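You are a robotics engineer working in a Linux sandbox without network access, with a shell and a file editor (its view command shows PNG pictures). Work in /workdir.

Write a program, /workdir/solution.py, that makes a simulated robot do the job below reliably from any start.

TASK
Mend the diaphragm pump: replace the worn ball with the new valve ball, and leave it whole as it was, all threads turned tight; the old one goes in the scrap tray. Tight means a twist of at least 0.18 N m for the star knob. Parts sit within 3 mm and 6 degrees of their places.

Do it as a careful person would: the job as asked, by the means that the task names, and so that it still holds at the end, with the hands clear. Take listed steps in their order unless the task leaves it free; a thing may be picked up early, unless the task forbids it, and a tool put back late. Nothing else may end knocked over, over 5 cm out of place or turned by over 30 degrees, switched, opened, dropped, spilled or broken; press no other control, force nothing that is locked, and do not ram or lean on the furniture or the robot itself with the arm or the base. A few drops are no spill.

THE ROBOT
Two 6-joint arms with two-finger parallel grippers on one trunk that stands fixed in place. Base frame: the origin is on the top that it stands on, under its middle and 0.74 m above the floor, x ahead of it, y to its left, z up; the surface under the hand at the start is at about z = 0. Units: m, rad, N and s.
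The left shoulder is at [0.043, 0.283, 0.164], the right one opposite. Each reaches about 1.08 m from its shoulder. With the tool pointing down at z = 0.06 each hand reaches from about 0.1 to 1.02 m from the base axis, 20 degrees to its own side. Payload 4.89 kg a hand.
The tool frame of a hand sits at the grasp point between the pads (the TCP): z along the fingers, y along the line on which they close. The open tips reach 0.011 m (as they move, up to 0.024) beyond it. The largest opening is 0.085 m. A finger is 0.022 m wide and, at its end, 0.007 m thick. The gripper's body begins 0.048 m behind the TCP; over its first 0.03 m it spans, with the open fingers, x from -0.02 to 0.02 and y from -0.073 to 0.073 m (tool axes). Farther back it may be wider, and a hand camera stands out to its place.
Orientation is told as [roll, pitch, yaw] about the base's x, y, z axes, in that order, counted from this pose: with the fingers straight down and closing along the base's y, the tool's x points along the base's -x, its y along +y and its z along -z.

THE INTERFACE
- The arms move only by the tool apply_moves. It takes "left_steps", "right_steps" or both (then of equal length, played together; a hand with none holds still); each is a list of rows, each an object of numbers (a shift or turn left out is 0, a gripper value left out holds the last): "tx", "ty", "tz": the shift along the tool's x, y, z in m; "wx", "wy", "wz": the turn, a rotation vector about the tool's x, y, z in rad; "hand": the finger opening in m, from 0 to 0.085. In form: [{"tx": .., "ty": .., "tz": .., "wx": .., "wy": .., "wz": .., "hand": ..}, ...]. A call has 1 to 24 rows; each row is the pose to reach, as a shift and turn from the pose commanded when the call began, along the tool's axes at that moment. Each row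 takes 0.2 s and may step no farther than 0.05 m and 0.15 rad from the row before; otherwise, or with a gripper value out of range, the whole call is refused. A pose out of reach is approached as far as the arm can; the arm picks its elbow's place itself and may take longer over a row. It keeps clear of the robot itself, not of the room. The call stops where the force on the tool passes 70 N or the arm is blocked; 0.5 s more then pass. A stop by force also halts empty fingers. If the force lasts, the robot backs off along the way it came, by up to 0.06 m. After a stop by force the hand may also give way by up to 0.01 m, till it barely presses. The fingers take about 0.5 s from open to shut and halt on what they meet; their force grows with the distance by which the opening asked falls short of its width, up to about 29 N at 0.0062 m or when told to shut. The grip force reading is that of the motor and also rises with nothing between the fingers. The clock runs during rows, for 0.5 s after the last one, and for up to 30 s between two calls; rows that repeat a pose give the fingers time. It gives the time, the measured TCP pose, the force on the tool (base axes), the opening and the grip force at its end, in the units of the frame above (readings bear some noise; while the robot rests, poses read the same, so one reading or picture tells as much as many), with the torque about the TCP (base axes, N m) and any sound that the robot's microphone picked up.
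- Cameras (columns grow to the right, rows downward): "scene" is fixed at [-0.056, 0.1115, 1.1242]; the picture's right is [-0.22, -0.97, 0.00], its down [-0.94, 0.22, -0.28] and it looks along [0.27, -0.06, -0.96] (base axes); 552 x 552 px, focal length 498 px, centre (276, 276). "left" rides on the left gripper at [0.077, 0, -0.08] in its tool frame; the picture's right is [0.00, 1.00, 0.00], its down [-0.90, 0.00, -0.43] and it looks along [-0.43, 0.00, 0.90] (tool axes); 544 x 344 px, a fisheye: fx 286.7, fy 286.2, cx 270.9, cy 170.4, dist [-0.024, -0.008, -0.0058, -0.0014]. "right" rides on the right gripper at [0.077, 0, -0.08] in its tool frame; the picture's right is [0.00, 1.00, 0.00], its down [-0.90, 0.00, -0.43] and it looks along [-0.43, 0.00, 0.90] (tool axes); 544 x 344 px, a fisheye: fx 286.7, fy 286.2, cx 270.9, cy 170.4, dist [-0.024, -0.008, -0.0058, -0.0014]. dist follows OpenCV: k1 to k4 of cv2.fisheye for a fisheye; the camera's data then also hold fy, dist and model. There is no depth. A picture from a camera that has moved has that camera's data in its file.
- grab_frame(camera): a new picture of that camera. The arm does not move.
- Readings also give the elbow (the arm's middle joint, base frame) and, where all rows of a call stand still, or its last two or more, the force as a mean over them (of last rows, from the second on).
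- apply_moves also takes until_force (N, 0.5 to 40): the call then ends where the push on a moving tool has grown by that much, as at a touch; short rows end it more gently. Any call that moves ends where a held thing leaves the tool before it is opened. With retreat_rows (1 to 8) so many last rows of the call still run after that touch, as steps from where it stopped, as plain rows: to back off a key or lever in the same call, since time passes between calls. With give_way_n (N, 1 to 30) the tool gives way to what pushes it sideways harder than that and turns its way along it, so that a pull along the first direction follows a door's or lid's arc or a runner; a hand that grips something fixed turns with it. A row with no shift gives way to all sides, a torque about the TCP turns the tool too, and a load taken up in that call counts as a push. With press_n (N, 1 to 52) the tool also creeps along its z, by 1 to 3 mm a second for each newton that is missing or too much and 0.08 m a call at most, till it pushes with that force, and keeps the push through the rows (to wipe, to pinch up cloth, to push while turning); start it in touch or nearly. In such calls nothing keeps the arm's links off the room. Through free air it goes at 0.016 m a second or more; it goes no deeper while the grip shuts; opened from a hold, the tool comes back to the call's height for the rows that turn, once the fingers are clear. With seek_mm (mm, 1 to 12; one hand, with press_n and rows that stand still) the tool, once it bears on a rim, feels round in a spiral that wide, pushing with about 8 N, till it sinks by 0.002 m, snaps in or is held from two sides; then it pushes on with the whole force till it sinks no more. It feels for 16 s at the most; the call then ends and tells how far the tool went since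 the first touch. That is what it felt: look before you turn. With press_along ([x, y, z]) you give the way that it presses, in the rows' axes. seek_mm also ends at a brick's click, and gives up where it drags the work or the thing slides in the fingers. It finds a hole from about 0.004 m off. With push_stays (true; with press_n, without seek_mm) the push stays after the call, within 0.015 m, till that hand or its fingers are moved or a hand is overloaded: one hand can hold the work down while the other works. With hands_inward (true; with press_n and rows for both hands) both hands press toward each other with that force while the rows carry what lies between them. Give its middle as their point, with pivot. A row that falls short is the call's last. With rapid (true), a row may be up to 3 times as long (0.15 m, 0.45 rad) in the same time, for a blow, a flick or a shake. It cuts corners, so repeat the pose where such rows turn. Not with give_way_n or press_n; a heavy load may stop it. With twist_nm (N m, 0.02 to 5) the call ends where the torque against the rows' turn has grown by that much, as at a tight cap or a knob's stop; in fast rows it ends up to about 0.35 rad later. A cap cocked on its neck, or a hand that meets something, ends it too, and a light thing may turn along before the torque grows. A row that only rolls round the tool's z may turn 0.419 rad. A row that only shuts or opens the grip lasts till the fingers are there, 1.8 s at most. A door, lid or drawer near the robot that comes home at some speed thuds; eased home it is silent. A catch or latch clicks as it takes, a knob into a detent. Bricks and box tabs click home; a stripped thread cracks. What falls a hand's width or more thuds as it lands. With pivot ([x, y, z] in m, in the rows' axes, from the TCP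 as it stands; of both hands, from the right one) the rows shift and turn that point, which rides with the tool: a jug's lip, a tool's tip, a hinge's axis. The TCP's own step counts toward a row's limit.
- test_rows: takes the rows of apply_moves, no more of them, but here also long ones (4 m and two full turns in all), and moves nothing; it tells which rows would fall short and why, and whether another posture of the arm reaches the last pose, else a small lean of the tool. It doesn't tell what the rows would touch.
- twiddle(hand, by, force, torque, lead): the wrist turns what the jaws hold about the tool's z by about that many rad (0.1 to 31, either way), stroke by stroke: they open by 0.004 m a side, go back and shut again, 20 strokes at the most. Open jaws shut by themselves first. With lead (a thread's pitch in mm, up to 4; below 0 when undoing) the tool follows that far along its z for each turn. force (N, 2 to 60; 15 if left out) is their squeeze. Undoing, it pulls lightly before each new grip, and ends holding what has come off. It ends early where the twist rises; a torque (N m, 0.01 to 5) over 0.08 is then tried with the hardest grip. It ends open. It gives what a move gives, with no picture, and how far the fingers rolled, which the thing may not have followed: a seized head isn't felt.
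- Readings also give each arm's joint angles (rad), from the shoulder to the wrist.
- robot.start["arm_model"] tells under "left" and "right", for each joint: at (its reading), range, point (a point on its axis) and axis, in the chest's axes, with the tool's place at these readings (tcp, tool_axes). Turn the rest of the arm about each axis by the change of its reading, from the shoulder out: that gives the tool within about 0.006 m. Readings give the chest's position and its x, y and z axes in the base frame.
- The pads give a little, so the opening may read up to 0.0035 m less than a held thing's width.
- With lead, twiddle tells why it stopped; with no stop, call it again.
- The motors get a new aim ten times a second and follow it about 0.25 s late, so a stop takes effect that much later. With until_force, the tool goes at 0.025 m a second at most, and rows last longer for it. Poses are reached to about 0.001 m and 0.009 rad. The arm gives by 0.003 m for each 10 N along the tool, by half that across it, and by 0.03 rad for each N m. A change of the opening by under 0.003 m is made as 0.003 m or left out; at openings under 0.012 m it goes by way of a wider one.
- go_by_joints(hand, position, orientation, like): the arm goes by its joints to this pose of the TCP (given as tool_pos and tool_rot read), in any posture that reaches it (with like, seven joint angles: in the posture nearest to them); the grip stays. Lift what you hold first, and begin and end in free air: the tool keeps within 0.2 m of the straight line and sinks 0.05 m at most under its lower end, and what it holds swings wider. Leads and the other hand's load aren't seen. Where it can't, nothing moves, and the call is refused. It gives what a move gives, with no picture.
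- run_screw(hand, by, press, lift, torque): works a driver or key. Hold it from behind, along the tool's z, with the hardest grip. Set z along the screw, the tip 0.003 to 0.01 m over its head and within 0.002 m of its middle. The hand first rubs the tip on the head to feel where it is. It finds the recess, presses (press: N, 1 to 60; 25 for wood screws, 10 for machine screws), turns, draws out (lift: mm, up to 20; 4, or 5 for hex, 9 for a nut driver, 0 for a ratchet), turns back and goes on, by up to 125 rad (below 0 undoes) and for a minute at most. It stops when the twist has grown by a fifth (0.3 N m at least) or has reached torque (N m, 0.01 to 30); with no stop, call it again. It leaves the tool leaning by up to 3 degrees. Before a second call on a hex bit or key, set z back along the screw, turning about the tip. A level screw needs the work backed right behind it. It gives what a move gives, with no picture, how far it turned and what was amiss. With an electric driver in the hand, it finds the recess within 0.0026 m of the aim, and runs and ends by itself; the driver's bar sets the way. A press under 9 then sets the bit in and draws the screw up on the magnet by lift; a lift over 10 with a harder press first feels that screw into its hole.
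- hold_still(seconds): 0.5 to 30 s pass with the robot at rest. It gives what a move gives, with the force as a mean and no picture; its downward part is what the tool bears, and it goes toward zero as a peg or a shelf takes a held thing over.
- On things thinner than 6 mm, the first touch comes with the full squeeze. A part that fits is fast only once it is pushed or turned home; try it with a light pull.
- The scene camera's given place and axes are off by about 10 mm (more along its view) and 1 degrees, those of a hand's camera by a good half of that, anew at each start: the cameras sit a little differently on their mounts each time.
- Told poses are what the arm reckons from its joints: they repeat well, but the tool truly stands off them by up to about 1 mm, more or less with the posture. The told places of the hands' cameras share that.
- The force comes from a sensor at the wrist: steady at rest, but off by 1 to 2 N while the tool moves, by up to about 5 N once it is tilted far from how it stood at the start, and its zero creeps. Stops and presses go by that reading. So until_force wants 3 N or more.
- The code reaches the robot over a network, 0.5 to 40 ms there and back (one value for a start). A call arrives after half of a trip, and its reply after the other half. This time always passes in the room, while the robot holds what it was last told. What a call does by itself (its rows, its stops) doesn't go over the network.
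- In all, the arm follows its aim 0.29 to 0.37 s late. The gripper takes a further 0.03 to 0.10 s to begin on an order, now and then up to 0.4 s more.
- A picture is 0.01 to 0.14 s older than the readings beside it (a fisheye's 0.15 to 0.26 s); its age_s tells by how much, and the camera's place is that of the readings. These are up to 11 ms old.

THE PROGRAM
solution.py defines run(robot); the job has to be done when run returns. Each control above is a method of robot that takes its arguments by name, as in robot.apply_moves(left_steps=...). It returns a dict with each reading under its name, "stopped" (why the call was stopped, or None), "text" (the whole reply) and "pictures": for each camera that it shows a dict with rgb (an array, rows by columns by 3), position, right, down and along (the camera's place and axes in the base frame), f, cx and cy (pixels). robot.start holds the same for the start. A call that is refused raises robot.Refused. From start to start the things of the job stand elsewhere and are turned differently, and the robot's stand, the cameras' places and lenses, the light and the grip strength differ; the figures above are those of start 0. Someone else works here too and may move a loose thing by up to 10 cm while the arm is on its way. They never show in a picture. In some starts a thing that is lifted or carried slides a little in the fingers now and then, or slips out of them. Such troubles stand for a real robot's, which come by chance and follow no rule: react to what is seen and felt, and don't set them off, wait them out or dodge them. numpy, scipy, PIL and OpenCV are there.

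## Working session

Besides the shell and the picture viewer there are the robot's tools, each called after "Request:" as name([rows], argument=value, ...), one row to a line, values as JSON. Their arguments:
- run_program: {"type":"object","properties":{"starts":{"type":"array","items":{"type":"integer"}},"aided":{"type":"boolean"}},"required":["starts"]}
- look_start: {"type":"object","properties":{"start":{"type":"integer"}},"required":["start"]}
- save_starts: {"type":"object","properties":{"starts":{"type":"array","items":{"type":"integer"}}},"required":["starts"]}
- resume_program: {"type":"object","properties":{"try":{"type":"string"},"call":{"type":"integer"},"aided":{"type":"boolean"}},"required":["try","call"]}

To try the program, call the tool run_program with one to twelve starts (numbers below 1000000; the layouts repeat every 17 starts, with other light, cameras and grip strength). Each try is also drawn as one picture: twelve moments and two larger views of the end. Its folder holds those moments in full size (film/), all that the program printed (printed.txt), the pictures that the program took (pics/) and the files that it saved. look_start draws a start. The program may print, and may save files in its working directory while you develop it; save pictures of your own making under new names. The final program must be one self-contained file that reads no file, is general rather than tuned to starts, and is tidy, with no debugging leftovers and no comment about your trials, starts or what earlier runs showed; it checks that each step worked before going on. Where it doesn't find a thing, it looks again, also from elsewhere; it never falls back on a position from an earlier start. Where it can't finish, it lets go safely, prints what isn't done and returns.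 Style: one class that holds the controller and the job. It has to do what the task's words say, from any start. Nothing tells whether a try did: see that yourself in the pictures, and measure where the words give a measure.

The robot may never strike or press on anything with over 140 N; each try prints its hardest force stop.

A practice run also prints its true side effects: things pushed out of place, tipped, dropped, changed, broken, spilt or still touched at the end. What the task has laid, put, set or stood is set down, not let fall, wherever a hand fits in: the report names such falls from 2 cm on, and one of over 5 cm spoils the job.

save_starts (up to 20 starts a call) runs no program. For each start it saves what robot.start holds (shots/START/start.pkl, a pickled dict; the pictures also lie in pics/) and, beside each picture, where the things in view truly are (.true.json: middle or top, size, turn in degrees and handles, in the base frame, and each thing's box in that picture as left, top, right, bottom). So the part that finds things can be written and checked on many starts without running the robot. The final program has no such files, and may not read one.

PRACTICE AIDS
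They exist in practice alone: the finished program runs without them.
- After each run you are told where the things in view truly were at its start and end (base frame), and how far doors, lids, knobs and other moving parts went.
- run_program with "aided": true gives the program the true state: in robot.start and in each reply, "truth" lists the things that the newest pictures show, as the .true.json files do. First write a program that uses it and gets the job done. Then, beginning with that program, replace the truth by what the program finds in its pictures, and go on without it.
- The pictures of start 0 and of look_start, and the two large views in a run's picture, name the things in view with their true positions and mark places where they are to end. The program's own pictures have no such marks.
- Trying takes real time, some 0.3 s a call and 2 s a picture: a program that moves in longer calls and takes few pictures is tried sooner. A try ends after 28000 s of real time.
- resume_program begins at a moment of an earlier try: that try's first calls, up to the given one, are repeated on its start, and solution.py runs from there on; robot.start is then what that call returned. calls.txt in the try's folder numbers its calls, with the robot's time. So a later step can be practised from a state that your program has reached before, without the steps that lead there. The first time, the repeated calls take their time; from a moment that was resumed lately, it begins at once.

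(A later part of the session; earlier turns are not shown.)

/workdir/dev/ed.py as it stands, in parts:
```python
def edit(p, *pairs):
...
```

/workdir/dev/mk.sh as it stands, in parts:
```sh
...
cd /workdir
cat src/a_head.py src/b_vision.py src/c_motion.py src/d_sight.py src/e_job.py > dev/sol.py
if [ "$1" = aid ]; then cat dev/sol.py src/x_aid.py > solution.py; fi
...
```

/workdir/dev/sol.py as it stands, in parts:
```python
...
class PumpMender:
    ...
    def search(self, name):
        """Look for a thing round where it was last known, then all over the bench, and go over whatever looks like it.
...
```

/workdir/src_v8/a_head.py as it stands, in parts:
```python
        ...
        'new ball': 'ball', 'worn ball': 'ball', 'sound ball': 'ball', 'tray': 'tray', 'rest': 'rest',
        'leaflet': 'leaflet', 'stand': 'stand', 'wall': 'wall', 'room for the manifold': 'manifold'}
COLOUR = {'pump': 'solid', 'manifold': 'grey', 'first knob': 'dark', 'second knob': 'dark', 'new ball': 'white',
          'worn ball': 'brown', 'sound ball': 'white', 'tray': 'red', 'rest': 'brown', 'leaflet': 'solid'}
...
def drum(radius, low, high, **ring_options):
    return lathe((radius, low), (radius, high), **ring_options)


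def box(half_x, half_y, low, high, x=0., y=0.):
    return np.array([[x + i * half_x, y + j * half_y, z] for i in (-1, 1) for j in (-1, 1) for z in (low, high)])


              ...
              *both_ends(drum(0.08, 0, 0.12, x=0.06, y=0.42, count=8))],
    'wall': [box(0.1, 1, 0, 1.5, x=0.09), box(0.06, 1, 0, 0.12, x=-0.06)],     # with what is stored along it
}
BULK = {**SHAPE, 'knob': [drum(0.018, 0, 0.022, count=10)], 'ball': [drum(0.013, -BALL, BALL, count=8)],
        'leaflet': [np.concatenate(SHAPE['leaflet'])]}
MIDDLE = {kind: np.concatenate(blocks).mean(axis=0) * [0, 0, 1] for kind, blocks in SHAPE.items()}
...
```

```bash
cd /workdir; python3 - <<'EOF'
import glob,re
rows=[]
for f in sorted(glob.glob('runs/0*_start*/log.txt')):
    n=int(re.search(r'start(\d+)',f).group(1)); B=n%17 in (3,8,11,14,15); px,py=(0.135,-0.05) if B else (0.165,0.05)
    for l in open(f):
        m=re.search(r'DROP manifold from \[(.*?)\] to (.*)',l)
        if m:
            a=[float(v) for v in m.group(1).split(',')]; t=re.search(r'\[(.*?)\], (\w+)',m.group(2))
            b=[float(v) for v in t.group(1).split(',')] if t else None
            rows.append((round(a[0]-px,3),round(a[1]-py,3),a[2],b and round(b[0]-px,3),b and round(b[1]-py,3),b and b[2],'B' if B else 'A',f[5:8]))
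print(len(rows))
for r in sorted(rows,key=lambda r:r[0]): print(*r,end=' | ')
EOF
echo; grep -h -B1 -A1 "held thing left" runs/0*/log.txt | grep -A1 "STOP" | grep -B1 "SEARCH manifold" | grep STOP | sed 's/.*row \([0-9]*\) (\([a-z]*\).*one/\1 \2/' | sort | uniq | wc -l
```

```text
128
-0.189 -0.112 0.266 -0.201 -0.098 0.027 B 019 | -0.163 -0.103 0.09 -0.229 -0.138 0.027 B 028 | -0.162 -0.102 0.381 -0.134 -0.091 0.027 B 022 | -0.144 -0.094 0.355 -0.194 -0.153 0.021 B 019 | -0.135 -0.091 0.21 -0.132 -0.092 0.027 B 022 | -0.094 -0.042 0.321 -0.078 -0.028 0.034 B 029 | -0.06 -0.039 0.307 -0.084 -0.009 0.025 B 019 | -0.001 0.0 0.182 0.207 -0.04 0.027 A 031 | 0.0 0.001 0.219 0.0 0.0 0.149 B 029 | 0.0 0.001 0.182 0.727 -0.241 -0.713 B 030 | 0.001 -0.001 0.182 0.167 0.023 0.021 A 031 | 0.002 -0.001 0.182 0.166 0.075 0.021 A 030 | 0.012 0.003 0.182 0.086 0.027 0.023 A 029 | 0.024 -0.007 0.181 0.199 -0.071 0.021 A 031 | 0.025 -0.014 0.182 0.0 0.0 0.149 A 029 | 0.026 0.011 0.282 0.288 0.068 0.021 A 022 | 0.026 0.002 0.182 0.0 0.0 0.149 A 029 | 0.026 0.013 0.233 0.0 0.0 0.149 A 029 | 0.026 0.002 0.182 0.227 0.038 0.027 A 030 | 0.026 -0.004 0.182 0.001 0.0 0.149 A 031 | 0.026 -0.014 0.183 0.0 0.0 0.149 A 031 | 0.027 0.014 0.182 0.152 0.084 0.021 A 031 | 0.029 0.0 0.182 0.0 0.0 0.149 A 019 | 0.033 -0.029 0.182 0.78 0.034 -0.713 B 019 | 0.035 -0.014 0.182 0.147 -0.06 0.021 A 030 | 0.036 0.003 0.182 0.169 -0.004 0.021 B 022 | 0.039 0.003 0.182 0.181 -0.003 0.021 A 029 | 0.04 0.014 0.182 0.175 -0.012 0.021 A 023 | 0.042 0.04 0.182 0.239 0.065 0.021 A 029 | 0.046 0.03 0.182 0.116 0.087 0.021 A 031 | 0.049 -0.027 0.182 0.721 0.412 -0.713 B 029 | 0.049 -0.028 0.182 -0.327 -0.413 -0.713 B 030 | 0.049 -0.028 0.182 0.149 -0.014 0.027 A 030 | 0.054 0.065 0.183 0.152 0.092 0.021 B 030 | 0.055 -0.005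 0.182 0.162 -0.051 0.021 A 031 | 0.056 0.019 0.182 0.203 -0.003 0.021 A 030 | 0.057 0.035 0.181 0.171 0.047 0.021 A 019 | 0.057 -0.024 0.182 0.233 -0.102 0.021 A 022 | 0.059 -0.005 0.159 0.155 -0.02 0.021 A 029 | 0.059 0.057 0.182 0.071 0.022 0.03 A 031 | 0.06 0.066 0.182 0.21 0.16 0.027 A 028 | 0.061 -0.015 0.135 0.171 -0.022 0.027 A 030 | 0.063 -0.035 0.183 0.101 -0.022 0.027 B 023 | 0.064 0.072 0.183 0.102 0.103 0.021 A 031 | 0.068 0.068 0.182 0.198 0.044 0.021 A 030 | 0.07 -0.005 0.183 0.119 -0.014 0.021 A 029 | 0.071 -0.002 0.182 0.11 0.047 0.021 A 030 | 0.073 -0.033 0.154 0.142 -0.043 0.021 A 029 | 0.073 0.066 0.168 0.456 -0.088 -0.719 B 030 | 0.074 0.0 0.183 0.301 -0.054 0.021 A 029 | 0.074 0.01 0.124 0.171 -0.002 0.021 A 031 | 0.075 -0.04 0.155 0.191 -0.036 0.021 B 028 | 0.076 0.084 0.099 0.165 0.082 0.021 A 023 | 0.078 0.058 0.154 0.119 0.056 0.021 A 030 | 0.08 0.111 0.182 0.393 -0.089 -0.713 B 022 | 0.08 0.014 0.085 0.107 0.023 0.027 A 030 | 0.08 0.058 0.182 0.116 0.07 0.021 A 031 | 0.081 -0.006 0.154 0.899 0.065 -0.719 B 029 | 0.085 0.003 0.168 0.229 -0.002 0.021 A 019 | 0.085 0.0 0.112 0.187 0.01 0.021 A 031 | 0.088 0.0 0.115 0.088 -0.001 0.027 A 030 | 0.089 0.001 0.114 0.09 0.002 0.027 B 028 | 0.089 0.001 0.087 0.09 0.002 0.027 B 029 | 0.09 0.0 0.074 0.108 -0.004 0.027 B 023 | 0.091 0.052 0.11 0.116 0.06 0.027 B 022 | 0.093 0.003 0.182 0.251 0.012 0.027 A 019 | 0.093 -0.063 0.085 0.103 -0.042 0.022 A 022 | 0.093 -0.062 0.154 0.118 -0.047 0.021 A 023 | 0.095 0.111 0.101 0.063 0.109 0.029 A 022 | 0.095 -0.008 0.183 0.123 -0.024 0.021 A 028 | 0.096 0.146 0.06 0.052 0.137 0.023 B 023 | 0.096 -0.089 0.06 0.092 -0.107 0.027 B 030 | 0.098 -0.005 0.182 0.229 -0.009 0.021 A 022 | 0.098 0.025 0.154 0.106 0.024 0.027 A 030 | 0.098 -0.004 0.182 0.224 -0.005 0.021 A 031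 | 0.099 0.017 0.087 0.101 0.015 0.027 A 019 | 0.1 0.044 0.182 0.083 0.031 0.037 A 029 | 0.102 0.075 0.101 0.082 0.066 0.033 B 022 | 0.104 -0.078 0.127 0.096 -0.071 0.027 A 031 | 0.104 0.026 0.182 0.26 0.03 0.021 A 031 | 0.105 0.133 0.06 0.119 0.115 0.027 A 023 | 0.106 0.147 0.085 0.086 0.125 0.027 A 019 | 0.106 0.091 0.06 0.072 0.099 0.023 A 030 | 0.106 0.018 0.155 0.152 -0.004 0.021 A 031 | 0.111 0.053 0.156 0.137 0.054 0.021 A 028 | 0.111 -0.063 0.088 0.102 -0.066 0.027 B 030 | 0.111 0.053 0.101 0.083 0.053 0.023 A 031 | 0.112 -0.002 0.141 0.117 -0.006 0.027 A 023 | 0.112 -0.023 0.141 0.181 -0.05 0.021 A 031 | 0.113 -0.002 0.128 0.111 0.022 0.027 A 022 | 0.113 0.06 0.06 0.159 0.049 0.021 A 023 | 0.114 0.003 0.059 0.094 0.005 0.027 A 019 | 0.114 -0.002 0.182 0.097 -0.002 0.021 A 022 | 0.114 0.184 0.061 0.115 0.185 0.027 A 029 | 0.114 -0.002 0.06 0.114 -0.002 0.027 A 029 | 0.114 -0.003 0.114 0.079 -0.003 0.023 A 031 | 0.115 0.102 0.085 0.135 0.122 0.044 A 022 | 0.115 0.184 0.085 0.083 0.197 0.021 A 029 | 0.115 -0.052 0.11 0.135 -0.068 0.027 B 030 | 0.117 -0.003 0.06 0.116 -0.002 0.027 B 022 | 0.117 -0.004 0.06 0.106 -0.009 0.027 B 023 | 0.121 0.034 0.061 0.071 0.024 0.026 A 029 | 0.121 0.126 0.141 0.131 0.117 0.027 A 030 | 0.122 0.085 0.061 0.104 0.087 0.027 B 030 | 0.123 0.138 0.182 0.132 0.168 0.027 A 022 | 0.123 0.09 0.06 0.109 0.079 0.027 B 023 | 0.125 -0.001 0.061 0.11 -0.012 0.027 A 023 | 0.125 0.0 0.06 0.114 -0.003 0.027 A 030 | 0.135 0.095 0.09 0.135 0.095 0.027 B 028 | 0.135 -0.103 0.06 0.124 -0.092 0.027 B 029 | 0.135 -0.067 0.098 0.128 -0.064 0.027 B 030 | 0.137 0.002 0.059 0.079 0.0 0.023 A 022 | 0.137 -0.007 0.06 0.103 -0.005 0.027 A 030 | 0.15 0.004 0.06 0.135 0.001 0.027 A 028 | 0.151 0.059 0.11 0.147 0.06 0.027 A 028 | 0.157 -0.133 0.207 0.133 -0.11 0.027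 A 031 | 0.157 0.248 0.135 0.156 0.248 0.027 A 031 | 0.163 0.148 0.111 0.174 0.168 0.027 A 030 | 0.165 0.184 0.135 0.143 0.224 0.027 A 031 | 0.18 0.115 0.182 0.191 0.142 0.027 A 030 | 0.186 0.214 0.232 0.125 0.194 0.027 A 028 | 0.19 -0.186 0.207 0.142 -0.16 0.027 A 022 | 0.193 0.239 0.232 0.081 0.203 0.021 A 031 | 0.194 -0.194 0.232 0.168 -0.167 0.021 A 028 | 0.203 0.339 0.06 0.15 0.363 0.021 A 030 | 0.204 -0.274 0.087 0.156 -0.281 0.032 A 019 | 0.237 -0.313 0.06 0.245 -0.327 0.027 A 030 | 0.25 -0.328 0.088 0.262 -0.328 0.027 A 022 | 
14
```

View /workdir/runs/045_start241/film.png

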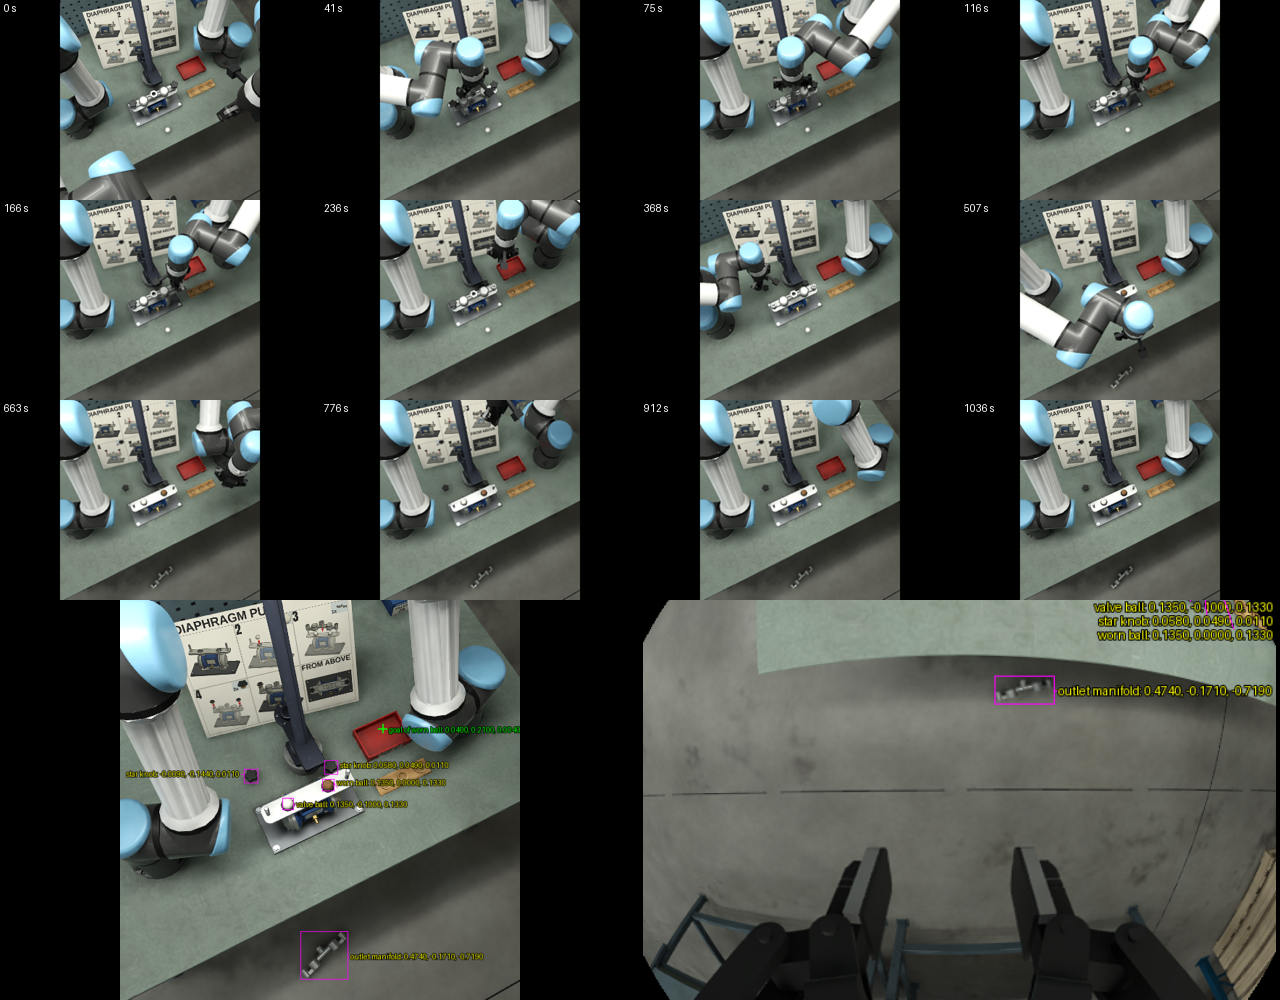

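```bash
cd /workdir; cat > /tmp/e.py <<'EOF'
from ed import edit
edit('src/a_head.py',
("""        'leaflet': 'leaflet', 'stand': 'stand', 'wall': 'wall', 'room for the manifold': 'manifold'}
""", """        'leaflet': 'leaflet', 'stand': 'stand', 'wall': 'wall', 'guard': 'hand', 'room for the manifold': 'manifold'}
"""),
("""# with what is stored along it
""", """# with what is stored along it
    'hand': [box(0.011, 0.052, -0.011, 0.02), box(0.02, 0.075, 0.02, 0.08), drum(0.045, 0.08, 0.25, count=8),
             box(0.03, 0.025, 0.07, 0.12, x=-0.073)],
"""))
EOF
cd dev; PYTHONPATH=.:$PYTHONPATH python3 /tmp/e.py; cd ..; grep -n "def use\|self.cramped = False\|def look_round" src/*.py; sed -n '/def use/,/def move_pump/p' src/c_motion.py; grep -h -o '"name": "ball rest"[^}]*}' shots/3/*.true.json shots/3/pics/*.true.json 2>/dev/null | head -2; ls shots/3 shots/3/pics
```

```text
src/c_motion.py:13:        self.cramped = False                                         # whether the other one has to wait far aside
src/c_motion.py:294:    def use(self, hand):
src/d_sight.py:276:    def look_round(self, spot, hands):
    def use(self, hand):
        """Make this hand the working one, and take the pump to be where its arm reckons it."""
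        if hand != self.hand:
            self.withdraw()
            self.hand = hand
            if hand in self.pump_for:
                self.move_pump(self.pump_for[hand])

    def move_pump(self, place):
shots/3:
pics
start.pkl

shots/3/pics:
000_left.json
000_left.png
000_left.true.json
000_right.json
000_right.png
000_right.true.json
000_scene.json
000_scene.png
000_scene.true.json
```

```bash
cd /workdir; md5sum solution.py dev/final_v8.py; wc -l src/*.py; diff -r src src_v8; cat src/a_head.py
```

```text
97ff6e51451fe16fd88c1263ad44174a  solution.py
97ff6e51451fe16fd88c1263ad44174a  dev/final_v8.py
  243 src/a_head.py
   97 src/b_vision.py
  359 src/c_motion.py
  374 src/d_sight.py
  433 src/e_job.py
   98 src/x_aid.py
   70 src/y_drop.py
   35 src/z_stat.py
 1709 total
diff -r src/a_head.py src_v8/a_head.py
40c40
<         'leaflet': 'leaflet', 'stand': 'stand', 'wall': 'wall', 'guard': 'hand', 'room for the manifold': 'manifold'}
---
>         'leaflet': 'leaflet', 'stand': 'stand', 'wall': 'wall', 'room for the manifold': 'manifold'}
155,156d154
<     'hand': [box(0.011, 0.052, -0.011, 0.02), box(0.02, 0.075, 0.02, 0.08), drum(0.045, 0.08, 0.25, count=8),
<              box(0.03, 0.025, 0.07, 0.12, x=-0.073)],
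"""Mend the diaphragm pump: open it, swap the worn ball for the new one, close it and tighten it.

Parts are found by fitting their outlines to the hand cameras' pictures, which are first calibrated on the pump.
Hand poses are (x, y, z, yaw, tilt); places of things are 4 x 4 transforms in the base frame.
"""
import contextlib
import itertools
import time
from types import SimpleNamespace

import cv2
import numpy as np
from scipy.spatial import ConvexHull

SIDE = {'left': 1, 'right': -1}
AHEAD = {hand: np.exp(-0.42j * side) for hand, side in SIDE.items()}    # where an arm points, its base joint at zero
FLIP = np.diag([-1., 1., -1., 1.])      # hand frame (z up the wrist, camera at -x) <-> tool frame
TURN = 2 * np.pi
NOTCH = TURN / 10                       # the jaws meet a five-lobed knob alike every 36 degrees
TILTS = np.radians(range(-45, 56, 5))   # how the hand can lean close to the bench
HOVER = 0.06                            # how far the hand stands back from a part to look at it
PATIENCE = 6000                         # s of moving and of computing, after which the job is given up
SAG = 0.28                              # the share of its lean that the manifold, lifted lying, loses by its weight
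TIGHT = 0.3                             # N m; the task asks for 0.18 at least
CELL, MAP = 0.003, 481                  # maps of the bench: the side of a cell, and the cells to a side
ASIDE, FAR_ASIDE = (0.42, 0.42, 0.42, 0, 0), (-0.19, 0.667, 0.42, 2.3, 0)   # where the left hand waits

# How far a guess may be off, in m along and rad about the axes.
FLAT, LOOSE = (0.01, 0.01, 0, 0, 0, 0.3), (0.01, 0.01, 0.006, 0.15, 0.15, 0.3)
ON_STUD, PUSHED = (0.0005, 0.0005, 0.003, 0, 0, 0.3), (0.02, 0.02, 0, 0, 0, 0.3)
MOUNT_SLACK = (0.006, 0.006, 0.006, 0.012, 0.012, 0.012)

# The pump's frame lies on the bench under its middle, with y along its length.
DECK, SLEEVE_TOP, STUD_TOP, SEAT_LEVEL = 0.122, 0.156, 0.165, 0.133
STUD, SEAT, PITCH, BALL = 0.098, 0.05, 0.0015, 0.0125
PLATE, TRAY_FLOOR, REST_TOP = 0.01, 0.004, 0.012

KIND = {'pump': 'pump', 'manifold': 'manifold', 'first knob': 'knob', 'second knob': 'knob',
        'new ball': 'ball', 'worn ball': 'ball', 'sound ball': 'ball', 'tray': 'tray', 'rest': 'rest',
        'leaflet': 'leaflet', 'stand': 'stand', 'wall': 'wall', 'guard': 'hand', 'room for the manifold': 'manifold'}
COLOUR = {'pump': 'solid', 'manifold': 'grey', 'first knob': 'dark', 'second knob': 'dark', 'new ball': 'white',
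          'worn ball': 'brown', 'sound ball': 'white', 'tray': 'red', 'rest': 'brown', 'leaflet': 'solid'}
GOOD_FIT = {'pump': 0.6, 'manifold': 0.45, 'knob': 0.7, 'ball': 0.7, 'tray': 0.5, 'rest': 0.5, 'leaflet': 0.4}
FAIR_FIT = 0.4
KNOBS = {'first knob': 1, 'second knob': -1}
MOVABLE = ('tray', 'rest', 'manifold', *KNOBS, 'new ball', 'worn ball', 'sound ball')


# -------------------------------------------------------------------- geometry

def rigid(shift=(0, 0, 0), turn=(0, 0, 0)):
    """The transform of a shift and a rotation vector."""
    matrix = np.eye(4)
    matrix[:3, :3] = cv2.Rodrigues(np.array(turn, float))[0]
    matrix[:3, 3] = shift
    return matrix


def frame(x=0., y=0., z=0., yaw=0., tilt=0.):
    """The transform of a pose: a place, a yaw, and a tilt about the turned y axis."""
    c, s, ct, st = np.cos(yaw), np.sin(yaw), np.cos(tilt), np.sin(tilt)
    return np.array([[c * ct, -s, c * st, x], [s * ct, c, s * st, y], [-st, 0, ct, z], [0, 0, 0, 1]])


def pose_of(matrix, yaw_near=0.):
    """The inverse of frame(), with the yaw counted so that it lies within half a turn of yaw_near."""
    yaw = np.arctan2(-matrix[0, 1], matrix[1, 1])
    yaw += TURN * np.round((yaw_near - yaw) / TURN)
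    return np.r_[matrix[:3, 3], yaw, np.arctan2(-matrix[2, 0], matrix[2, 2])]


def turn_of(matrix):
    """The rotation vector of a transform."""
    return cv2.Rodrigues(np.ascontiguousarray(matrix[:3, :3]))[0].ravel()


def carry(matrix, points):
    return points @ matrix[:3, :3].T + matrix[:3, 3]


def apart(one, other):
    """The distance between two places."""
    return np.linalg.norm(one[:3, 3] - other[:3, 3])


def upright(place):
    return place[2, 2] > 0.98


def backed(pose, distance):
    """The pose drawn back along the fingers."""
    return np.r_[carry(frame(*pose), np.array([0, 0, distance])), pose[3:]]


def line(start, goal, step, turn=0.12):
    """Evenly spaced poses from start (left out) to goal."""
    change = goal - start
    count = int(np.ceil(max(np.linalg.norm(change[:3]) / step, np.linalg.norm(change[3:]) / turn) - 1e-6))
    return [start + change * (i + 1) / count for i in range(count)]


def ring(radius, z, count=16, x=0., y=0., phase=0.):
    angle = phase + np.arange(count) * TURN / count
    return np.c_[x + radius * np.cos(angle), y + radius * np.sin(angle), np.full(count, z)]


def lathe(*profile, **ring_options):
    """The corners of a round block with this profile of (radius, z)."""
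    return np.concatenate([ring(radius, z, **ring_options) for radius, z in profile])


def drum(radius, low, high, **ring_options):
    return lathe((radius, low), (radius, high), **ring_options)


def box(half_x, half_y, low, high, x=0., y=0.):
    return np.array([[x + i * half_x, y + j * half_y, z] for i in (-1, 1) for j in (-1, 1) for z in (low, high)])


def laid(points, z):
    """A round block laid down with its axis along y at the height z."""
    return points[:, [0, 2, 1]] + [0, 0, z]


def both_ends(*blocks):
    return [block * [1, end, 1] for block in blocks for end in (-1, 1)]


# Each kind of thing as convex blocks in its own frame: y runs along it, and but for a ball it stands on z = 0.
SHAPE = {
    'pump': [box(0.065, 0.125, 0, PLATE), box(0.022, 0.078, PLATE, 0.03), box(0.03, 0.034, 0.036, 0.095),
             box(0.053, 0.006, 0.04, 0.052), box(0.02, 0.07, 0.1, 0.116),
             np.concatenate(both_ends(*[drum(0.014, 0.115, DECK, x=x, y=STUD, count=12) for x in (-0.009, 0.009)])),
             *both_ends(laid(lathe((0.03, 0.034), (0.046, 0.047), (0.046, 0.057), (0.028, 0.075)), 0.066),
                        drum(0.004, DECK, STUD_TOP, y=STUD, count=6),
                        *[drum(0.009, PLATE, 0.016, x=x, y=0.112, count=6) for x in (-0.052, 0.052)])],
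    'manifold': [drum(0.0173, 0.042, 0.054, count=6, phase=TURN / 12), drum(0.0108, 0.025, 0.042, count=12),
                 laid(drum(0.01, -SEAT, SEAT, count=12), 0.0225),
                 *both_ends(drum(0.012, 0, 0.034, y=STUD), box(0.008, 0.015, 0.001, 0.014, y=0.078),
                            lathe((0.0212, 0), (0.0212, 0.031), (0.0185, 0.035), y=SEAT))],
    'knob': [drum(0.0085, 0, 0.0124, count=10), drum(0.0133, 0.0124, 0.022, count=10),
             *[carry(frame(yaw=2 * k * NOTCH), np.r_[drum(0.0044, 0.0124, 0.022, x=0.0126, count=12),
                                                     box(0.001, 0.008, 0.0124, 0.022, x=0.008)]) for k in range(5)]],
    'ball': [1.01 * BALL * lathe(*[(np.cos(a), np.sin(a)) for a in np.linspace(-1.5, 1.5, 11)], count=20)],
    'tray': [box(0.045, 0.065, 0, TRAY_FLOOR), *both_ends(box(0.045, 0.0025, 0, 0.028, y=0.0625)),
             box(0.0025, 0.065, 0, 0.028, x=0.0425), box(0.0025, 0.065, 0, 0.028, x=-0.0425)],
    'rest': [box(0.022, 0.075, 0, REST_TOP)],
    'leaflet': [box(0.0965, 0.21, 0, 0.003),
                np.r_[box(0.002, 0.21, 0, 0.001, x=-0.0945), box(0.002, 0.21, 0.264, 0.265, x=0.045)],
                np.r_[box(0.09, 0.14, 0, 0.001), box(0.002, 0.14, 0.2, 0.201, x=0.015)]],
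    'stand': [drum(0.052, 0, 0.09, count=12), box(0.087, 0.032, 0.08, 0.115, x=-0.015),
              np.r_[box(0.025, 0.025, 0.1, 0.101), box(0.025, 0.025, 0.6, 0.601, x=-0.17)],
              *both_ends(drum(0.08, 0, 0.12, x=0.06, y=0.42, count=8))],
    'wall': [box(0.1, 1, 0, 1.5, x=0.09), box(0.06, 1, 0, 0.12, x=-0.06)],     # with what is stored along it
    'hand': [box(0.011, 0.052, -0.011, 0.02), box(0.02, 0.075, 0.02, 0.08), drum(0.045, 0.08, 0.25, count=8),
             box(0.03, 0.025, 0.07, 0.12, x=-0.073)],
}
BULK = {**SHAPE, 'knob': [drum(0.018, 0, 0.022, count=10)], 'ball': [drum(0.013, -BALL, BALL, count=8)],
        'leaflet': [np.concatenate(SHAPE['leaflet'])]}
MIDDLE = {kind: np.concatenate(blocks).mean(axis=0) * [0, 0, 1] for kind, blocks in SHAPE.items()}
PLANES = {kind: [np.unique(np.round(ConvexHull(block).equations, 5), axis=0) for block in blocks]
          for kind, blocks in BULK.items()}

# The ways that a thing can lie on the bench, as (tilt, the yaws to try it at), in degrees.
RESTS = {'knob': [(0, (0, 24, 48)), (180, (0, 24, 48)), *[(tilt, range(0, 360, 30)) for tilt in (50, -58, -90)]],
         'manifold': [(0, (0,)), (50, (0, 180)), (90, (0, 180)), (130, (0, 180)), (180, (0,))],
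         'leaflet': [(0, (0, 180))]}

# How a part is held. Its holds are frames with y along the line of the jaws, for when it stands and when it lies;
# they come to be `depth` beyond the TCP. Where those are out of reach, the jaws close at one of the `rough` yaws on or
# near its `middle`, or else on one of its `ends` to drag it. They open to `opening` round the part, and read within
# `widths` on it when it sits straight.
GRIP = {
    'knob': SimpleNamespace(standing=[frame(z=0.017, yaw=2 * k * NOTCH) for k in range(5)],
                            lying=[frame(z=0.017, yaw=2 * k * NOTCH) @ frame(x=0.004) for k in range(5)],
                            rough=range(0, 180, 15), middle=(0, 0, 0.014), ends=[],
                            depth=0.012, opening=0.047, widths=(0.029, 0.038), symmetry=10),
    'manifold': SimpleNamespace(standing=[frame(z=0.044, yaw=TURN / 4)], lying=[frame(x=0.004, z=0.051)],
                                rough=[90], middle=(0, 0, 0.033),
                                ends=[(0, y, 0.017) for y in (-SEAT, SEAT, -STUD, STUD)],
                                depth=0.012, opening=0.056, widths=(0.026, 0.037), symmetry=2),
    'ball': SimpleNamespace(standing=[frame(yaw=k * TURN / 48) for k in range(24)], lying=[],
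                            rough=range(0, 180, 15), middle=(0, 0, 0), ends=[],
                            depth=0.018, opening=0.039, widths=(0.018, 0.028), symmetry=24),
}


def lowest(kind, place):
    return min(carry(place, block)[:, 2].min() for block in SHAPE[kind])


def resting(kind):
    """The ways that a thing can lie on the bench, as places with its middle over the origin."""
    turns = [frame(yaw=np.radians(yaw), tilt=np.radians(tilt))
             for tilt, yaws in RESTS.get(kind, [(0, (0,))]) for yaw in yaws]
    return [rigid([*-carry(turn, MIDDLE[kind])[:2], -lowest(kind, turn)]) @ turn for turn in turns]


def footprint(kind, place, size):
    """A map of size x size cells, centred on the origin, that marks what lies under the thing."""
    marks = np.zeros((size, size), np.uint8)
    for block in SHAPE[kind]:
        cells = carry(place, block)[:, 1::-1] / CELL + size // 2
        cv2.fillConvexPoly(marks, cv2.convexHull(np.round(cells).astype(np.int32)), 1)
    return marks


def fingertip(opening):
    return -np.interp(opening, [0.025, 0.05, 0.085], [0.024, 0.021, 0.011])


def finger_blocks(opening):
    half, tip = opening / 2, fingertip(opening)
    return both_ends(box(0.011, 0.004, tip, tip + 0.04, y=half + 0.004),
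                     np.r_[box(0.02, 0.016, tip + 0.04, tip + 0.041, y=half + 0.017),
                           box(0.02, 0.035, 0.07, 0.071, y=0.04)])


def hand_spheres(opening):
    """Spheres (x, y, z, radius) in the hand frame that outline the gripper and its camera."""
    half, tip = opening / 2, fingertip(opening)
    edge = np.array([[0.011, half, tip], [0.011, half + 0.007, tip], [0.011, half + 0.009, 0],
                     [0.02, half + 0.033, 0.02], [0.02, 0.07, 0.06], [0.02, 0.067, 0.08]])
    edge = np.concatenate([edge[:1]] + [np.linspace(a, b, 4)[1:] for a, b in zip(edge, edge[1:])])
    skin = np.concatenate([edge * [i, j, 1] for i in (-1, 0, 1) for j in (-1, 1)] + [ring(0.038, 0.085, 8)])
    bodies = [[0, 0, z, 0.04] for z in (0.115, 0.15, 0.19)] + [[x, 0, 0.096, 0.023] for x in (-0.08, -0.065, 0.037)]
    return np.r_[np.c_[skin, np.zeros(len(skin))], bodies]


def placed(spheres, poses):
    """The hand's spheres at all these poses."""
    return np.concatenate([np.c_[carry(frame(*pose), spheres[:, :3]), spheres[:, 3]] for pose in poses])


def gap(spheres, obstacles):
    """The least distance between the spheres and the obstacles; -1 if a sphere dips into the bench."""
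    planes, firsts = obstacles
    if (spheres[:, 2] - spheres[:, 3]).min() < -0.001:
        return -1.
    outside = np.maximum.reduceat(planes[:, :3] @ spheres[:, :3].T + planes[:, 3:], firsts)
    return (outside - spheres[:, 3]).min()
```

```bash
cd /workdir; cat src/c_motion.py
```

```text
class PumpMender:
    """Holds the arms' controller, the eyes and the job."""

    def __init__(self, robot):
        self.robot = robot
        self.now, self.began = robot.start, time.process_time()
        self.arms = {hand: {key: np.array(value, float) for key, value in robot.start['arm_model'][hand].items()}
                     for hand in SIDE}
        self.aim = {hand: self.measured(hand) for hand in SIDE}      # what the arm was last told, as a transform
        self.at = {hand: self.measured_pose(hand) for hand in SIDE}  # the same as a pose
        self.hand = 'right'                                          # the hand at work; the other one waits aside
        self.trail = []                                              # the poses from which it has set out so far
        self.cramped = False                                         # whether the other one has to wait far aside
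        self.held = None                                             # the name of what it holds
        self.in_hand = np.eye(4)                                     # where that sits, in the hand frame
        self.fallen = None                                           # a part that slipped out and wasn't taken up yet
        self.balked = []                                             # poses at which the jaws did not get a part
        self.vouched = np.eye(4)                                     # a place that two searches have agreed on
        self.hitches = 0                                             # how often an arm was stopped on its way
        self.where = {'stand': np.eye(4)}                            # the places of all known things
        self.pump_for = {}                                           # the pump's place as each arm reckons it
        self.mount = {hand: np.eye(4) for hand in SIDE}              # corrections to the cameras' told places
        self.bench_tone = {}                                         # the bench's colour in each camera
        self.bench = self.bare = np.zeros((MAP, MAP), np.uint8)      # maps of the bench, and of where it is bare
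        self.shunned = np.zeros((MAP, MAP), np.uint8)                # a map of where it proved bad to put a part

    # ---------------------------------------------------------------- readings and rows

    def call(self, control, **arguments):
        """Use one of the robot's controls; give the reason why it didn't run to its end, or None."""
        self.now = getattr(self.robot, control)(**arguments)
        return self.now['stopped'] or ('out of reach' if 'hand out of reach' in self.now['text'] else None)

    def mind_the_time(self):
        if self.now['clock'] + time.process_time() - self.began > PATIENCE:
            raise RuntimeError('it takes too long')

    def read(self, name, hand=None):
        return np.array(self.now[f'{hand or self.hand}_{name}'], float)

    def measured(self, hand):
        roll, pitch, yaw = self.read('tool_rot', hand)
        return frame(*self.read('tool_pos', hand), yaw, pitch) @ rigid(turn=(roll, 0, 0))

    def measured_pose(self, hand):
        joints = self.read('joint angles', hand)
        return pose_of(self.measured(hand), SIDE[hand] * (joints[6] - joints[0]))

    def holds(self, name):
        least, most = GRIP[KIND[name]].widths
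        return least < self.read('gripper_width') < most

    def book(self, pose, aim=None, free=False):
        """Book the pose that a move was sent to, and raise InterruptedError if the held part has slipped out.

        The readings correct the booking in free air, and replace it when they are far from it.
        """
        aim = frame(*pose) if aim is None else aim
        miss = np.linalg.inv(aim) @ self.measured(self.hand)
        if np.linalg.norm(miss[:3, 3]) > 0.004 or np.linalg.norm(turn_of(miss)) > 0.03:
            pose, aim = self.measured_pose(self.hand), aim @ miss
        elif free:
            aim = aim @ rigid(miss[:3, 3] * 0.75, turn_of(miss) * 0.3)
        self.at[self.hand], self.aim[self.hand] = np.array(pose), aim
        if self.held and self.read('gripper_width') < 0.006:
            raise InterruptedError(f'the {self.held} slipped out')

    def rows(self, poses):
        start = np.linalg.inv(self.aim[self.hand] @ FLIP)
        steps = [start @ frame(*pose) @ FLIP for pose in poses]
        return [dict(zip(('tx', 'ty', 'tz', 'wx', 'wy', 'wz'), map(float, np.r_[step[:3, 3], turn_of(step)])))
                for step in steps]

    def send(self, rows, **limits):
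        return self.call('apply_moves', **{self.hand + '_steps': rows}, **limits)

    def follow(self, poses, free=True):
        """Run through the poses; tell whether the hand got to the last one."""
        for first in range(0, len(poses), 20):
            batch = poses[first:first + 20]
            rows = self.rows(batch)
            parts = min(5, 1 + int(np.linalg.norm([rows[0][key] for key in ('wx', 'wy', 'wz')]) / 0.14))
            lead_in = [{key: value * part / parts for key, value in rows[0].items()} for part in range(1, parts)]
            stopped = self.send(lead_in + rows)
            self.book(batch[-1], free=free and not stopped)
            if np.linalg.norm(self.at[self.hand] - batch[-1]) > (0.005 if stopped else 0.04):
                return False
        return True

    def slide(self, goal, step=0.012, free=True):
        return self.follow(line(self.at[self.hand], goal, step) or [goal], free)

    def settle(self, goal):
        """Go to a near pose and trim out what the joints' friction leaves of a sideways miss."""
        for _ in range(3):
            self.slide(goal)
            if np.linalg.norm(self.read('tool_pos')[:2] - goal[:2]) < 0.0006:
                break

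    def feel(self, goal, force=3, step=0.0015):
        """Go straight toward goal until something is touched; give the way that was left, or None without a touch."""
        start = self.at[self.hand]
        poses = line(start, goal, step)
        for first in range(0, len(poses), 24):
            batch = poses[first:first + 24]
            if self.send(self.rows(batch), until_force=force):
                way = goal[:3] - start[:3]
                share = (self.read('tool_pos') - start[:3]) @ way / (way @ way)
                self.book(start + (goal - start) * share)
                return (1 - share) * np.linalg.norm(way)
            self.book(batch[-1])
        return None

    def spin(self, angle, lead=0., **limits):
        """Roll the hand about its fingers (clockwise from above is positive), following a thread of pitch lead."""
        count = max(1, int(np.ceil(abs(angle) / 0.41)))
        turns = angle * np.arange(1, count + 1) / count
        stopped = self.send([{'wz': float(a), 'tz': float(a * lead / TURN)} for a in turns], **limits)
        if stopped or 'press_n' in limits:
            now = self.measured_pose(self.hand)
            angle, sink = self.at[self.hand][3] - now[3], self.at[self.hand][2] - now[2]
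        else:
            sink = angle * lead / TURN
        self.book(self.at[self.hand] - [0, 0, sink, angle, 0], self.aim[self.hand] @ frame(z=-sink, yaw=-angle),
                  free=not (lead or limits or stopped))
        return stopped

    def jaws(self, opening):
        self.send([{'hand': float(opening)}])

    # ---------------------------------------------------------------- planning

    def ray(self, pose):
        """Where a pose lies from the working arm's base, as a complex number that is real straight ahead of the arm."""
        return complex(*(pose[:2] - self.arms[self.hand]['point'][0][:2])) / AHEAD[self.hand]

    def posture(self, pose, joints=None):
        """Joint angles and joint places that put the hand at pose, or None where the arm can't."""
        arm, goal = self.arms[self.hand], frame(*pose) @ FLIP
        chest = np.array(self.robot.start['chest position'])
        joints = np.r_[-SIDE[self.hand] * np.angle(self.ray(pose)), arm['at'][1:]] if joints is None else joints.copy()
        joints[6] = joints[0] + SIDE[self.hand] * pose[3]
        for _ in range(25):
            chain, points, axes = rigid(chest), [], []
            for point, axis, angle in zip(arm['point'], arm['axis'], joints - arm['at']):
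                points.append(carry(chain, point))
                axes.append(chain[:3, :3] @ axis)
                link = rigid(turn=axis * angle)
                link[:3, 3] = point - link[:3, :3] @ point
                chain = chain @ link
            tcp = carry(chain, arm['tcp'])
            miss = np.r_[goal[:3, 3] - tcp, turn_of(goal[:3, :3] @ (chain[:3, :3] @ arm['tool_axes'].T).T)]
            if np.linalg.norm(miss) < 0.002:
                low, high = arm['range'].T
                inside = (joints > low + 0.05) & (joints < high - 0.05) | (low == high)
                return (joints, np.array(points)) if inside.all() else None
            jacobian = np.r_[np.cross(axes, tcp - np.array(points)).T, np.transpose(axes)]
            change = jacobian.T @ np.linalg.solve(jacobian @ jacobian.T + 1e-5 * np.eye(6), miss)
            joints += change * min(1, 0.5 / np.abs(change).max())
        return None

    def from_base(self, hand, points):
        """How far points lie from the axis of this arm's base."""
        return np.linalg.norm(points[..., :2] - self.arms[hand]['point'][0][:2], axis=-1)

    def obstacles(self, without=None):
        """The planes of all known things' blocks, and the index of each block's first plane."""
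        blocks = [planes @ np.linalg.inv(place) for name, place in self.where.items()
                  if name not in (self.held, without) for planes in PLANES[KIND[name]]]
        return np.concatenate(blocks), np.cumsum([0] + [len(planes) for planes in blocks[:-1]])

    def arm_fits(self, poses, obstacles):
        """Whether the arm can take these poses with its elbow, forearm and wrist clear of all things."""
        joints = None
        for pose in poses:
            posture = self.posture(pose, joints)
            if posture is None:
                return False
            joints, points = posture
            bends = np.r_[[points[3] + points[1] - points[0]], points[3:6], [backed(pose, 0.242)[:3]]]
            links = np.concatenate([np.linspace(a, b, 5) for a, b in zip(bends, bends[1:])])
            if gap(np.c_[links, np.full(len(links), 0.06)], obstacles) < 0.005:
                return False
        return True

    def routes(self, goal, margin=0.015):
        """The corner poses of clear ways to goal: back along the fingers, across by a point between, and in again.

        The hand changes level at that point, so that a load goes as low as it can. It keeps the margin from all
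        things, or as much of it as a tight spot at either end allows.
        """
        start, obstacles = self.at[self.hand], self.obstacles()
        spheres = hand_spheres(float(self.read('gripper_width')))
        if self.held:
            load = carry(self.in_hand, np.concatenate(BULK[KIND[self.held]])[::3])
            spheres = np.r_[spheres, np.c_[load, np.zeros(len(load))]]

        def room_at(*poses):
            return gap(placed(spheres, poses), obstacles)

        def clear(a, b):
            return room_at(a, *self.leg(a, b, 0.015)) >= margin

        def levels(end):
            stops = [backed(end, back) for back in np.arange(0, 0.5, 0.0125)]
            rooms = [room_at(stop) for stop in stops if stop[2] < max(0.47, end[2] + 0.001)]
            least = min(margin, rooms[0] - 0.002, max(0, min(rooms[:5]) - 0.002))
            rooms = list(itertools.takewhile(lambda room: room >= least, rooms))
            return stops[:len(rooms):2], max(rooms[:20:2])

        def crossing(stops, via, floor):
            legs = ([stop, np.r_[via[:2], stop[2], via[3:]]] for stop in stops if stop[2] >= floor)
            return next((leg for leg in legs if clear(*leg)), None)

        def effort(way):
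            corners = np.array([start] + way)[:, :3]
            return np.linalg.norm(np.diff(corners, axis=0), axis=1) @ (1 + (3 if self.held else -0.5) * corners[1:, 2])

        if room_at(goal) < 0:
            return
        (rise, room_there), (descent, room_back) = levels(start), levels(goal)
        margin = np.clip(min(room_there, room_back) - 0.002, 0.003, margin)
        bow = [start] + self.leg(start, np.r_[goal[:2], start[2], goal[3:]], 0.01)
        for radius, floor in itertools.product((0, 0.08, 0.16), (0, 0.3)):
            ways = []
            for share, detour in itertools.product((0, 0.25, 0.5, 0.75, 1) if radius == 0 else (0.5,),
                                                   ring(radius, 0, 8 if radius else 1)):
                via = bow[round(share * (len(bow) - 1))] + np.r_[detour, 0, 0]
                there, back = crossing(rise, via, floor), crossing(descent, via, floor)
                if there and back and clear(there[1], back[1]):
                    ways.append(there + back[::-1] + [goal])
            yield from (way for way in sorted(ways, key=effort) if self.arm_fits(self.along(way, 0.05, 0.4), obstacles))

    def leg(self, start, goal, step, turn=0.12):
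        """Poses from start (left out) to goal: in a bow round the arm's base if they are level, else straight."""
        if abs(goal[2] - start[2]) > 1e-6:
            return line(start, goal, step, turn)
        base, rays = complex(*self.arms[self.hand]['point'][0][:2]), (self.ray(start), self.ray(goal))
        reach = max(map(abs, rays))
        ends = [np.r_[abs(ray), reach * np.angle(ray), pose[2:]] for ray, pose in zip(rays, (start, goal))]
        polar = line(*ends, step, turn)
        spots = [base + AHEAD[self.hand] * pose[0] * np.exp(1j * pose[1] / reach) for pose in polar]
        return [np.r_[spot.real, spot.imag, pose[2:]] for spot, pose in zip(spots, polar)]

    def along(self, way, step, turn=0.12):
        return [pose for a, b in zip([self.at[self.hand]] + way, way) for pose in self.leg(a, b, step, turn)]

    def shortfall(self, way):
        """Ask the robot whether its arm can go this way, clear of the robot itself; give its objection, or None."""
        rows, keys = self.rows(self.along(way, 0.2, 0.8)[-24:] or way), ('wx', 'wy', 'wz')
        for before, row in zip(rows, rows[1:]):     # count the turn on past half a turn
            last, turn = np.array([before[key] for key in keys]), np.array([row[key] for key in keys])
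            other = turn * (1 - TURN / max(np.linalg.norm(turn), 1e-9))
            if np.linalg.norm(other - last) < np.linalg.norm(turn - last):
                row.update(zip(keys, map(float, other)))
        text = self.robot.test_rows(**{self.hand + '_steps': rows})['text']
        return text if 'fall short' in text else None

    def venture(self, poses):
        """Follow the poses; where the arm doesn't get through, come back the same way."""
        passed = [self.at[self.hand]] + poses
        if self.follow(poses):
            return True
        self.hitches += 1
        reached = np.argmin(np.linalg.norm((passed - self.at[self.hand]) * [1, 1, 1, 0.1, 0.1], axis=1))
        self.follow(self.along(passed[:max(reached, 1)][::-1], 0.04))
        if self.hitches > 6:
            raise RuntimeError('the arms keep being stopped on their way')
        return False

    def travel(self, goal, then=()):
        """Go to goal by a clear way, if the poses then can be reached from there; tell whether that worked."""
        if self.posture(goal) is None:
            return False
        near = np.linalg.norm(goal - self.at[self.hand]) < 0.015
        for way in [[goal]] if near else itertools.islice(self.routes(goal), 30):
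            objection = self.shortfall(way + list(then))
            if not objection:
                self.trail.append(self.at[self.hand])
                return self.venture(self.along(way, 0.015 if self.held else 0.04))
            if 'no clear posture' in objection:
                break
        return False

    def withdraw(self):
        """Bring the working hand up and aside, out of the other's way; if need be, by the poses that it came by."""
        near, far = np.multiply([ASIDE, FAR_ASIDE], [1, SIDE[self.hand], 1, SIDE[self.hand], 1])
        earlier = iter(self.trail[::-1])
        while not (self.cramped and self.travel(far) or self.travel(near)):
            if not any(map(self.travel, earlier)):
                raise RuntimeError(f'the {self.hand} hand finds no way aside')
        self.trail = []

    def use(self, hand):
        """Make this hand the working one, and take the pump to be where its arm reckons it."""
        if hand != self.hand:
            self.withdraw()
            self.hand = hand
            if hand in self.pump_for:
                self.move_pump(self.pump_for[hand])

    def move_pump(self, place):
        shift = place @ np.linalg.inv(self.where['pump'])
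        for name in [name for name in self.where if name == 'pump' or self.on_top(name)]:
            self.where[name] = shift @ self.where[name]

    def on_pump(self, y, z):
        return self.where['pump'] @ frame(y=y, z=z)

    def on_top(self, name):
        return self.where[name][2, 3] > DECK - 0.02

    def taken(self, name, place):
        """Whether another thing that could pass for this one is known to be at the place."""
        kind = KIND[name]
        alike = ('ball', 'knob') if kind == 'ball' else (kind,)
        return any(np.linalg.norm(carry(known, MIDDLE[KIND[other]]) - carry(place, MIDDLE[kind])) < 0.02
                   for other, known in self.where.items() if other != name and KIND[other] in alike)

    def hands_for(self, *places):
        """The hands that may work at these places: the one that holds something, else both, the nearer one first."""
        if self.held:
            return [self.hand]
        middle = np.mean([place[1, 3] for place in places])
        return sorted(SIDE, key=lambda hand: -SIDE[hand] * middle - 0.005 * (hand == self.hand))

    def workable(self, name, options):
        """Of (cost, pose) options for the hand at a part, poses that are clear and differ enough, the best first."""
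        spheres = hand_spheres(GRIP[KIND[name]].opening)
        obstacles, with_part = self.obstacles(without=name), self.obstacles()
        options = sorted(options, key=lambda option: option[0])
        offered = [] if self.held else list(self.balked)
        for first in range(0, len(options), 400):
            ranked = []
            for cost, pose in options[first:first + 400]:
                swept = placed(spheres, [backed(pose, back) for back in np.linspace(0, HOVER, 4)])
                room = min(gap(swept, obstacles), np.sign(gap(swept, with_part)))
                cost += max(0, 0.28 - self.from_base(self.hand, backed(pose, 0.242))) - min(room, 0.025)
                ranked += [(cost + 0.001 * abs(yaw - self.at[self.hand][3]), np.r_[pose[:3], yaw, pose[4]])
                           for yaw in (pose[3] + np.pi) % TURN + np.array([-3, -1, 1]) * np.pi
                           if room > 0.002 and abs(yaw) < 4.5]
            for _, pose in sorted(ranked, key=lambda option: option[0]):
                if all((np.abs(pose - other) > [0.01, 0.01, 0.01, 0.35, 0.15]).any() for other in offered):
                    if self.arm_fits([pose, backed(pose, HOVER)], obstacles):
                        offered.append(pose)
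                        yield pose

    def hover(self, name, options, hands, height=HOVER):
        """Bring the first hand that can over the best of options(); give its working pose, or None."""
        opening = GRIP[KIND[name]].opening
        for hand in hands:
            self.use(hand)
            if not self.held and abs(self.read('gripper_width') - opening) > 0.003:
                self.jaws(opening)
            for pose in itertools.islice(self.workable(name, options()), 60):
                if self.travel(backed(pose, height), then=[backed(pose, -0.006)]):
                    return pose
        return None
```

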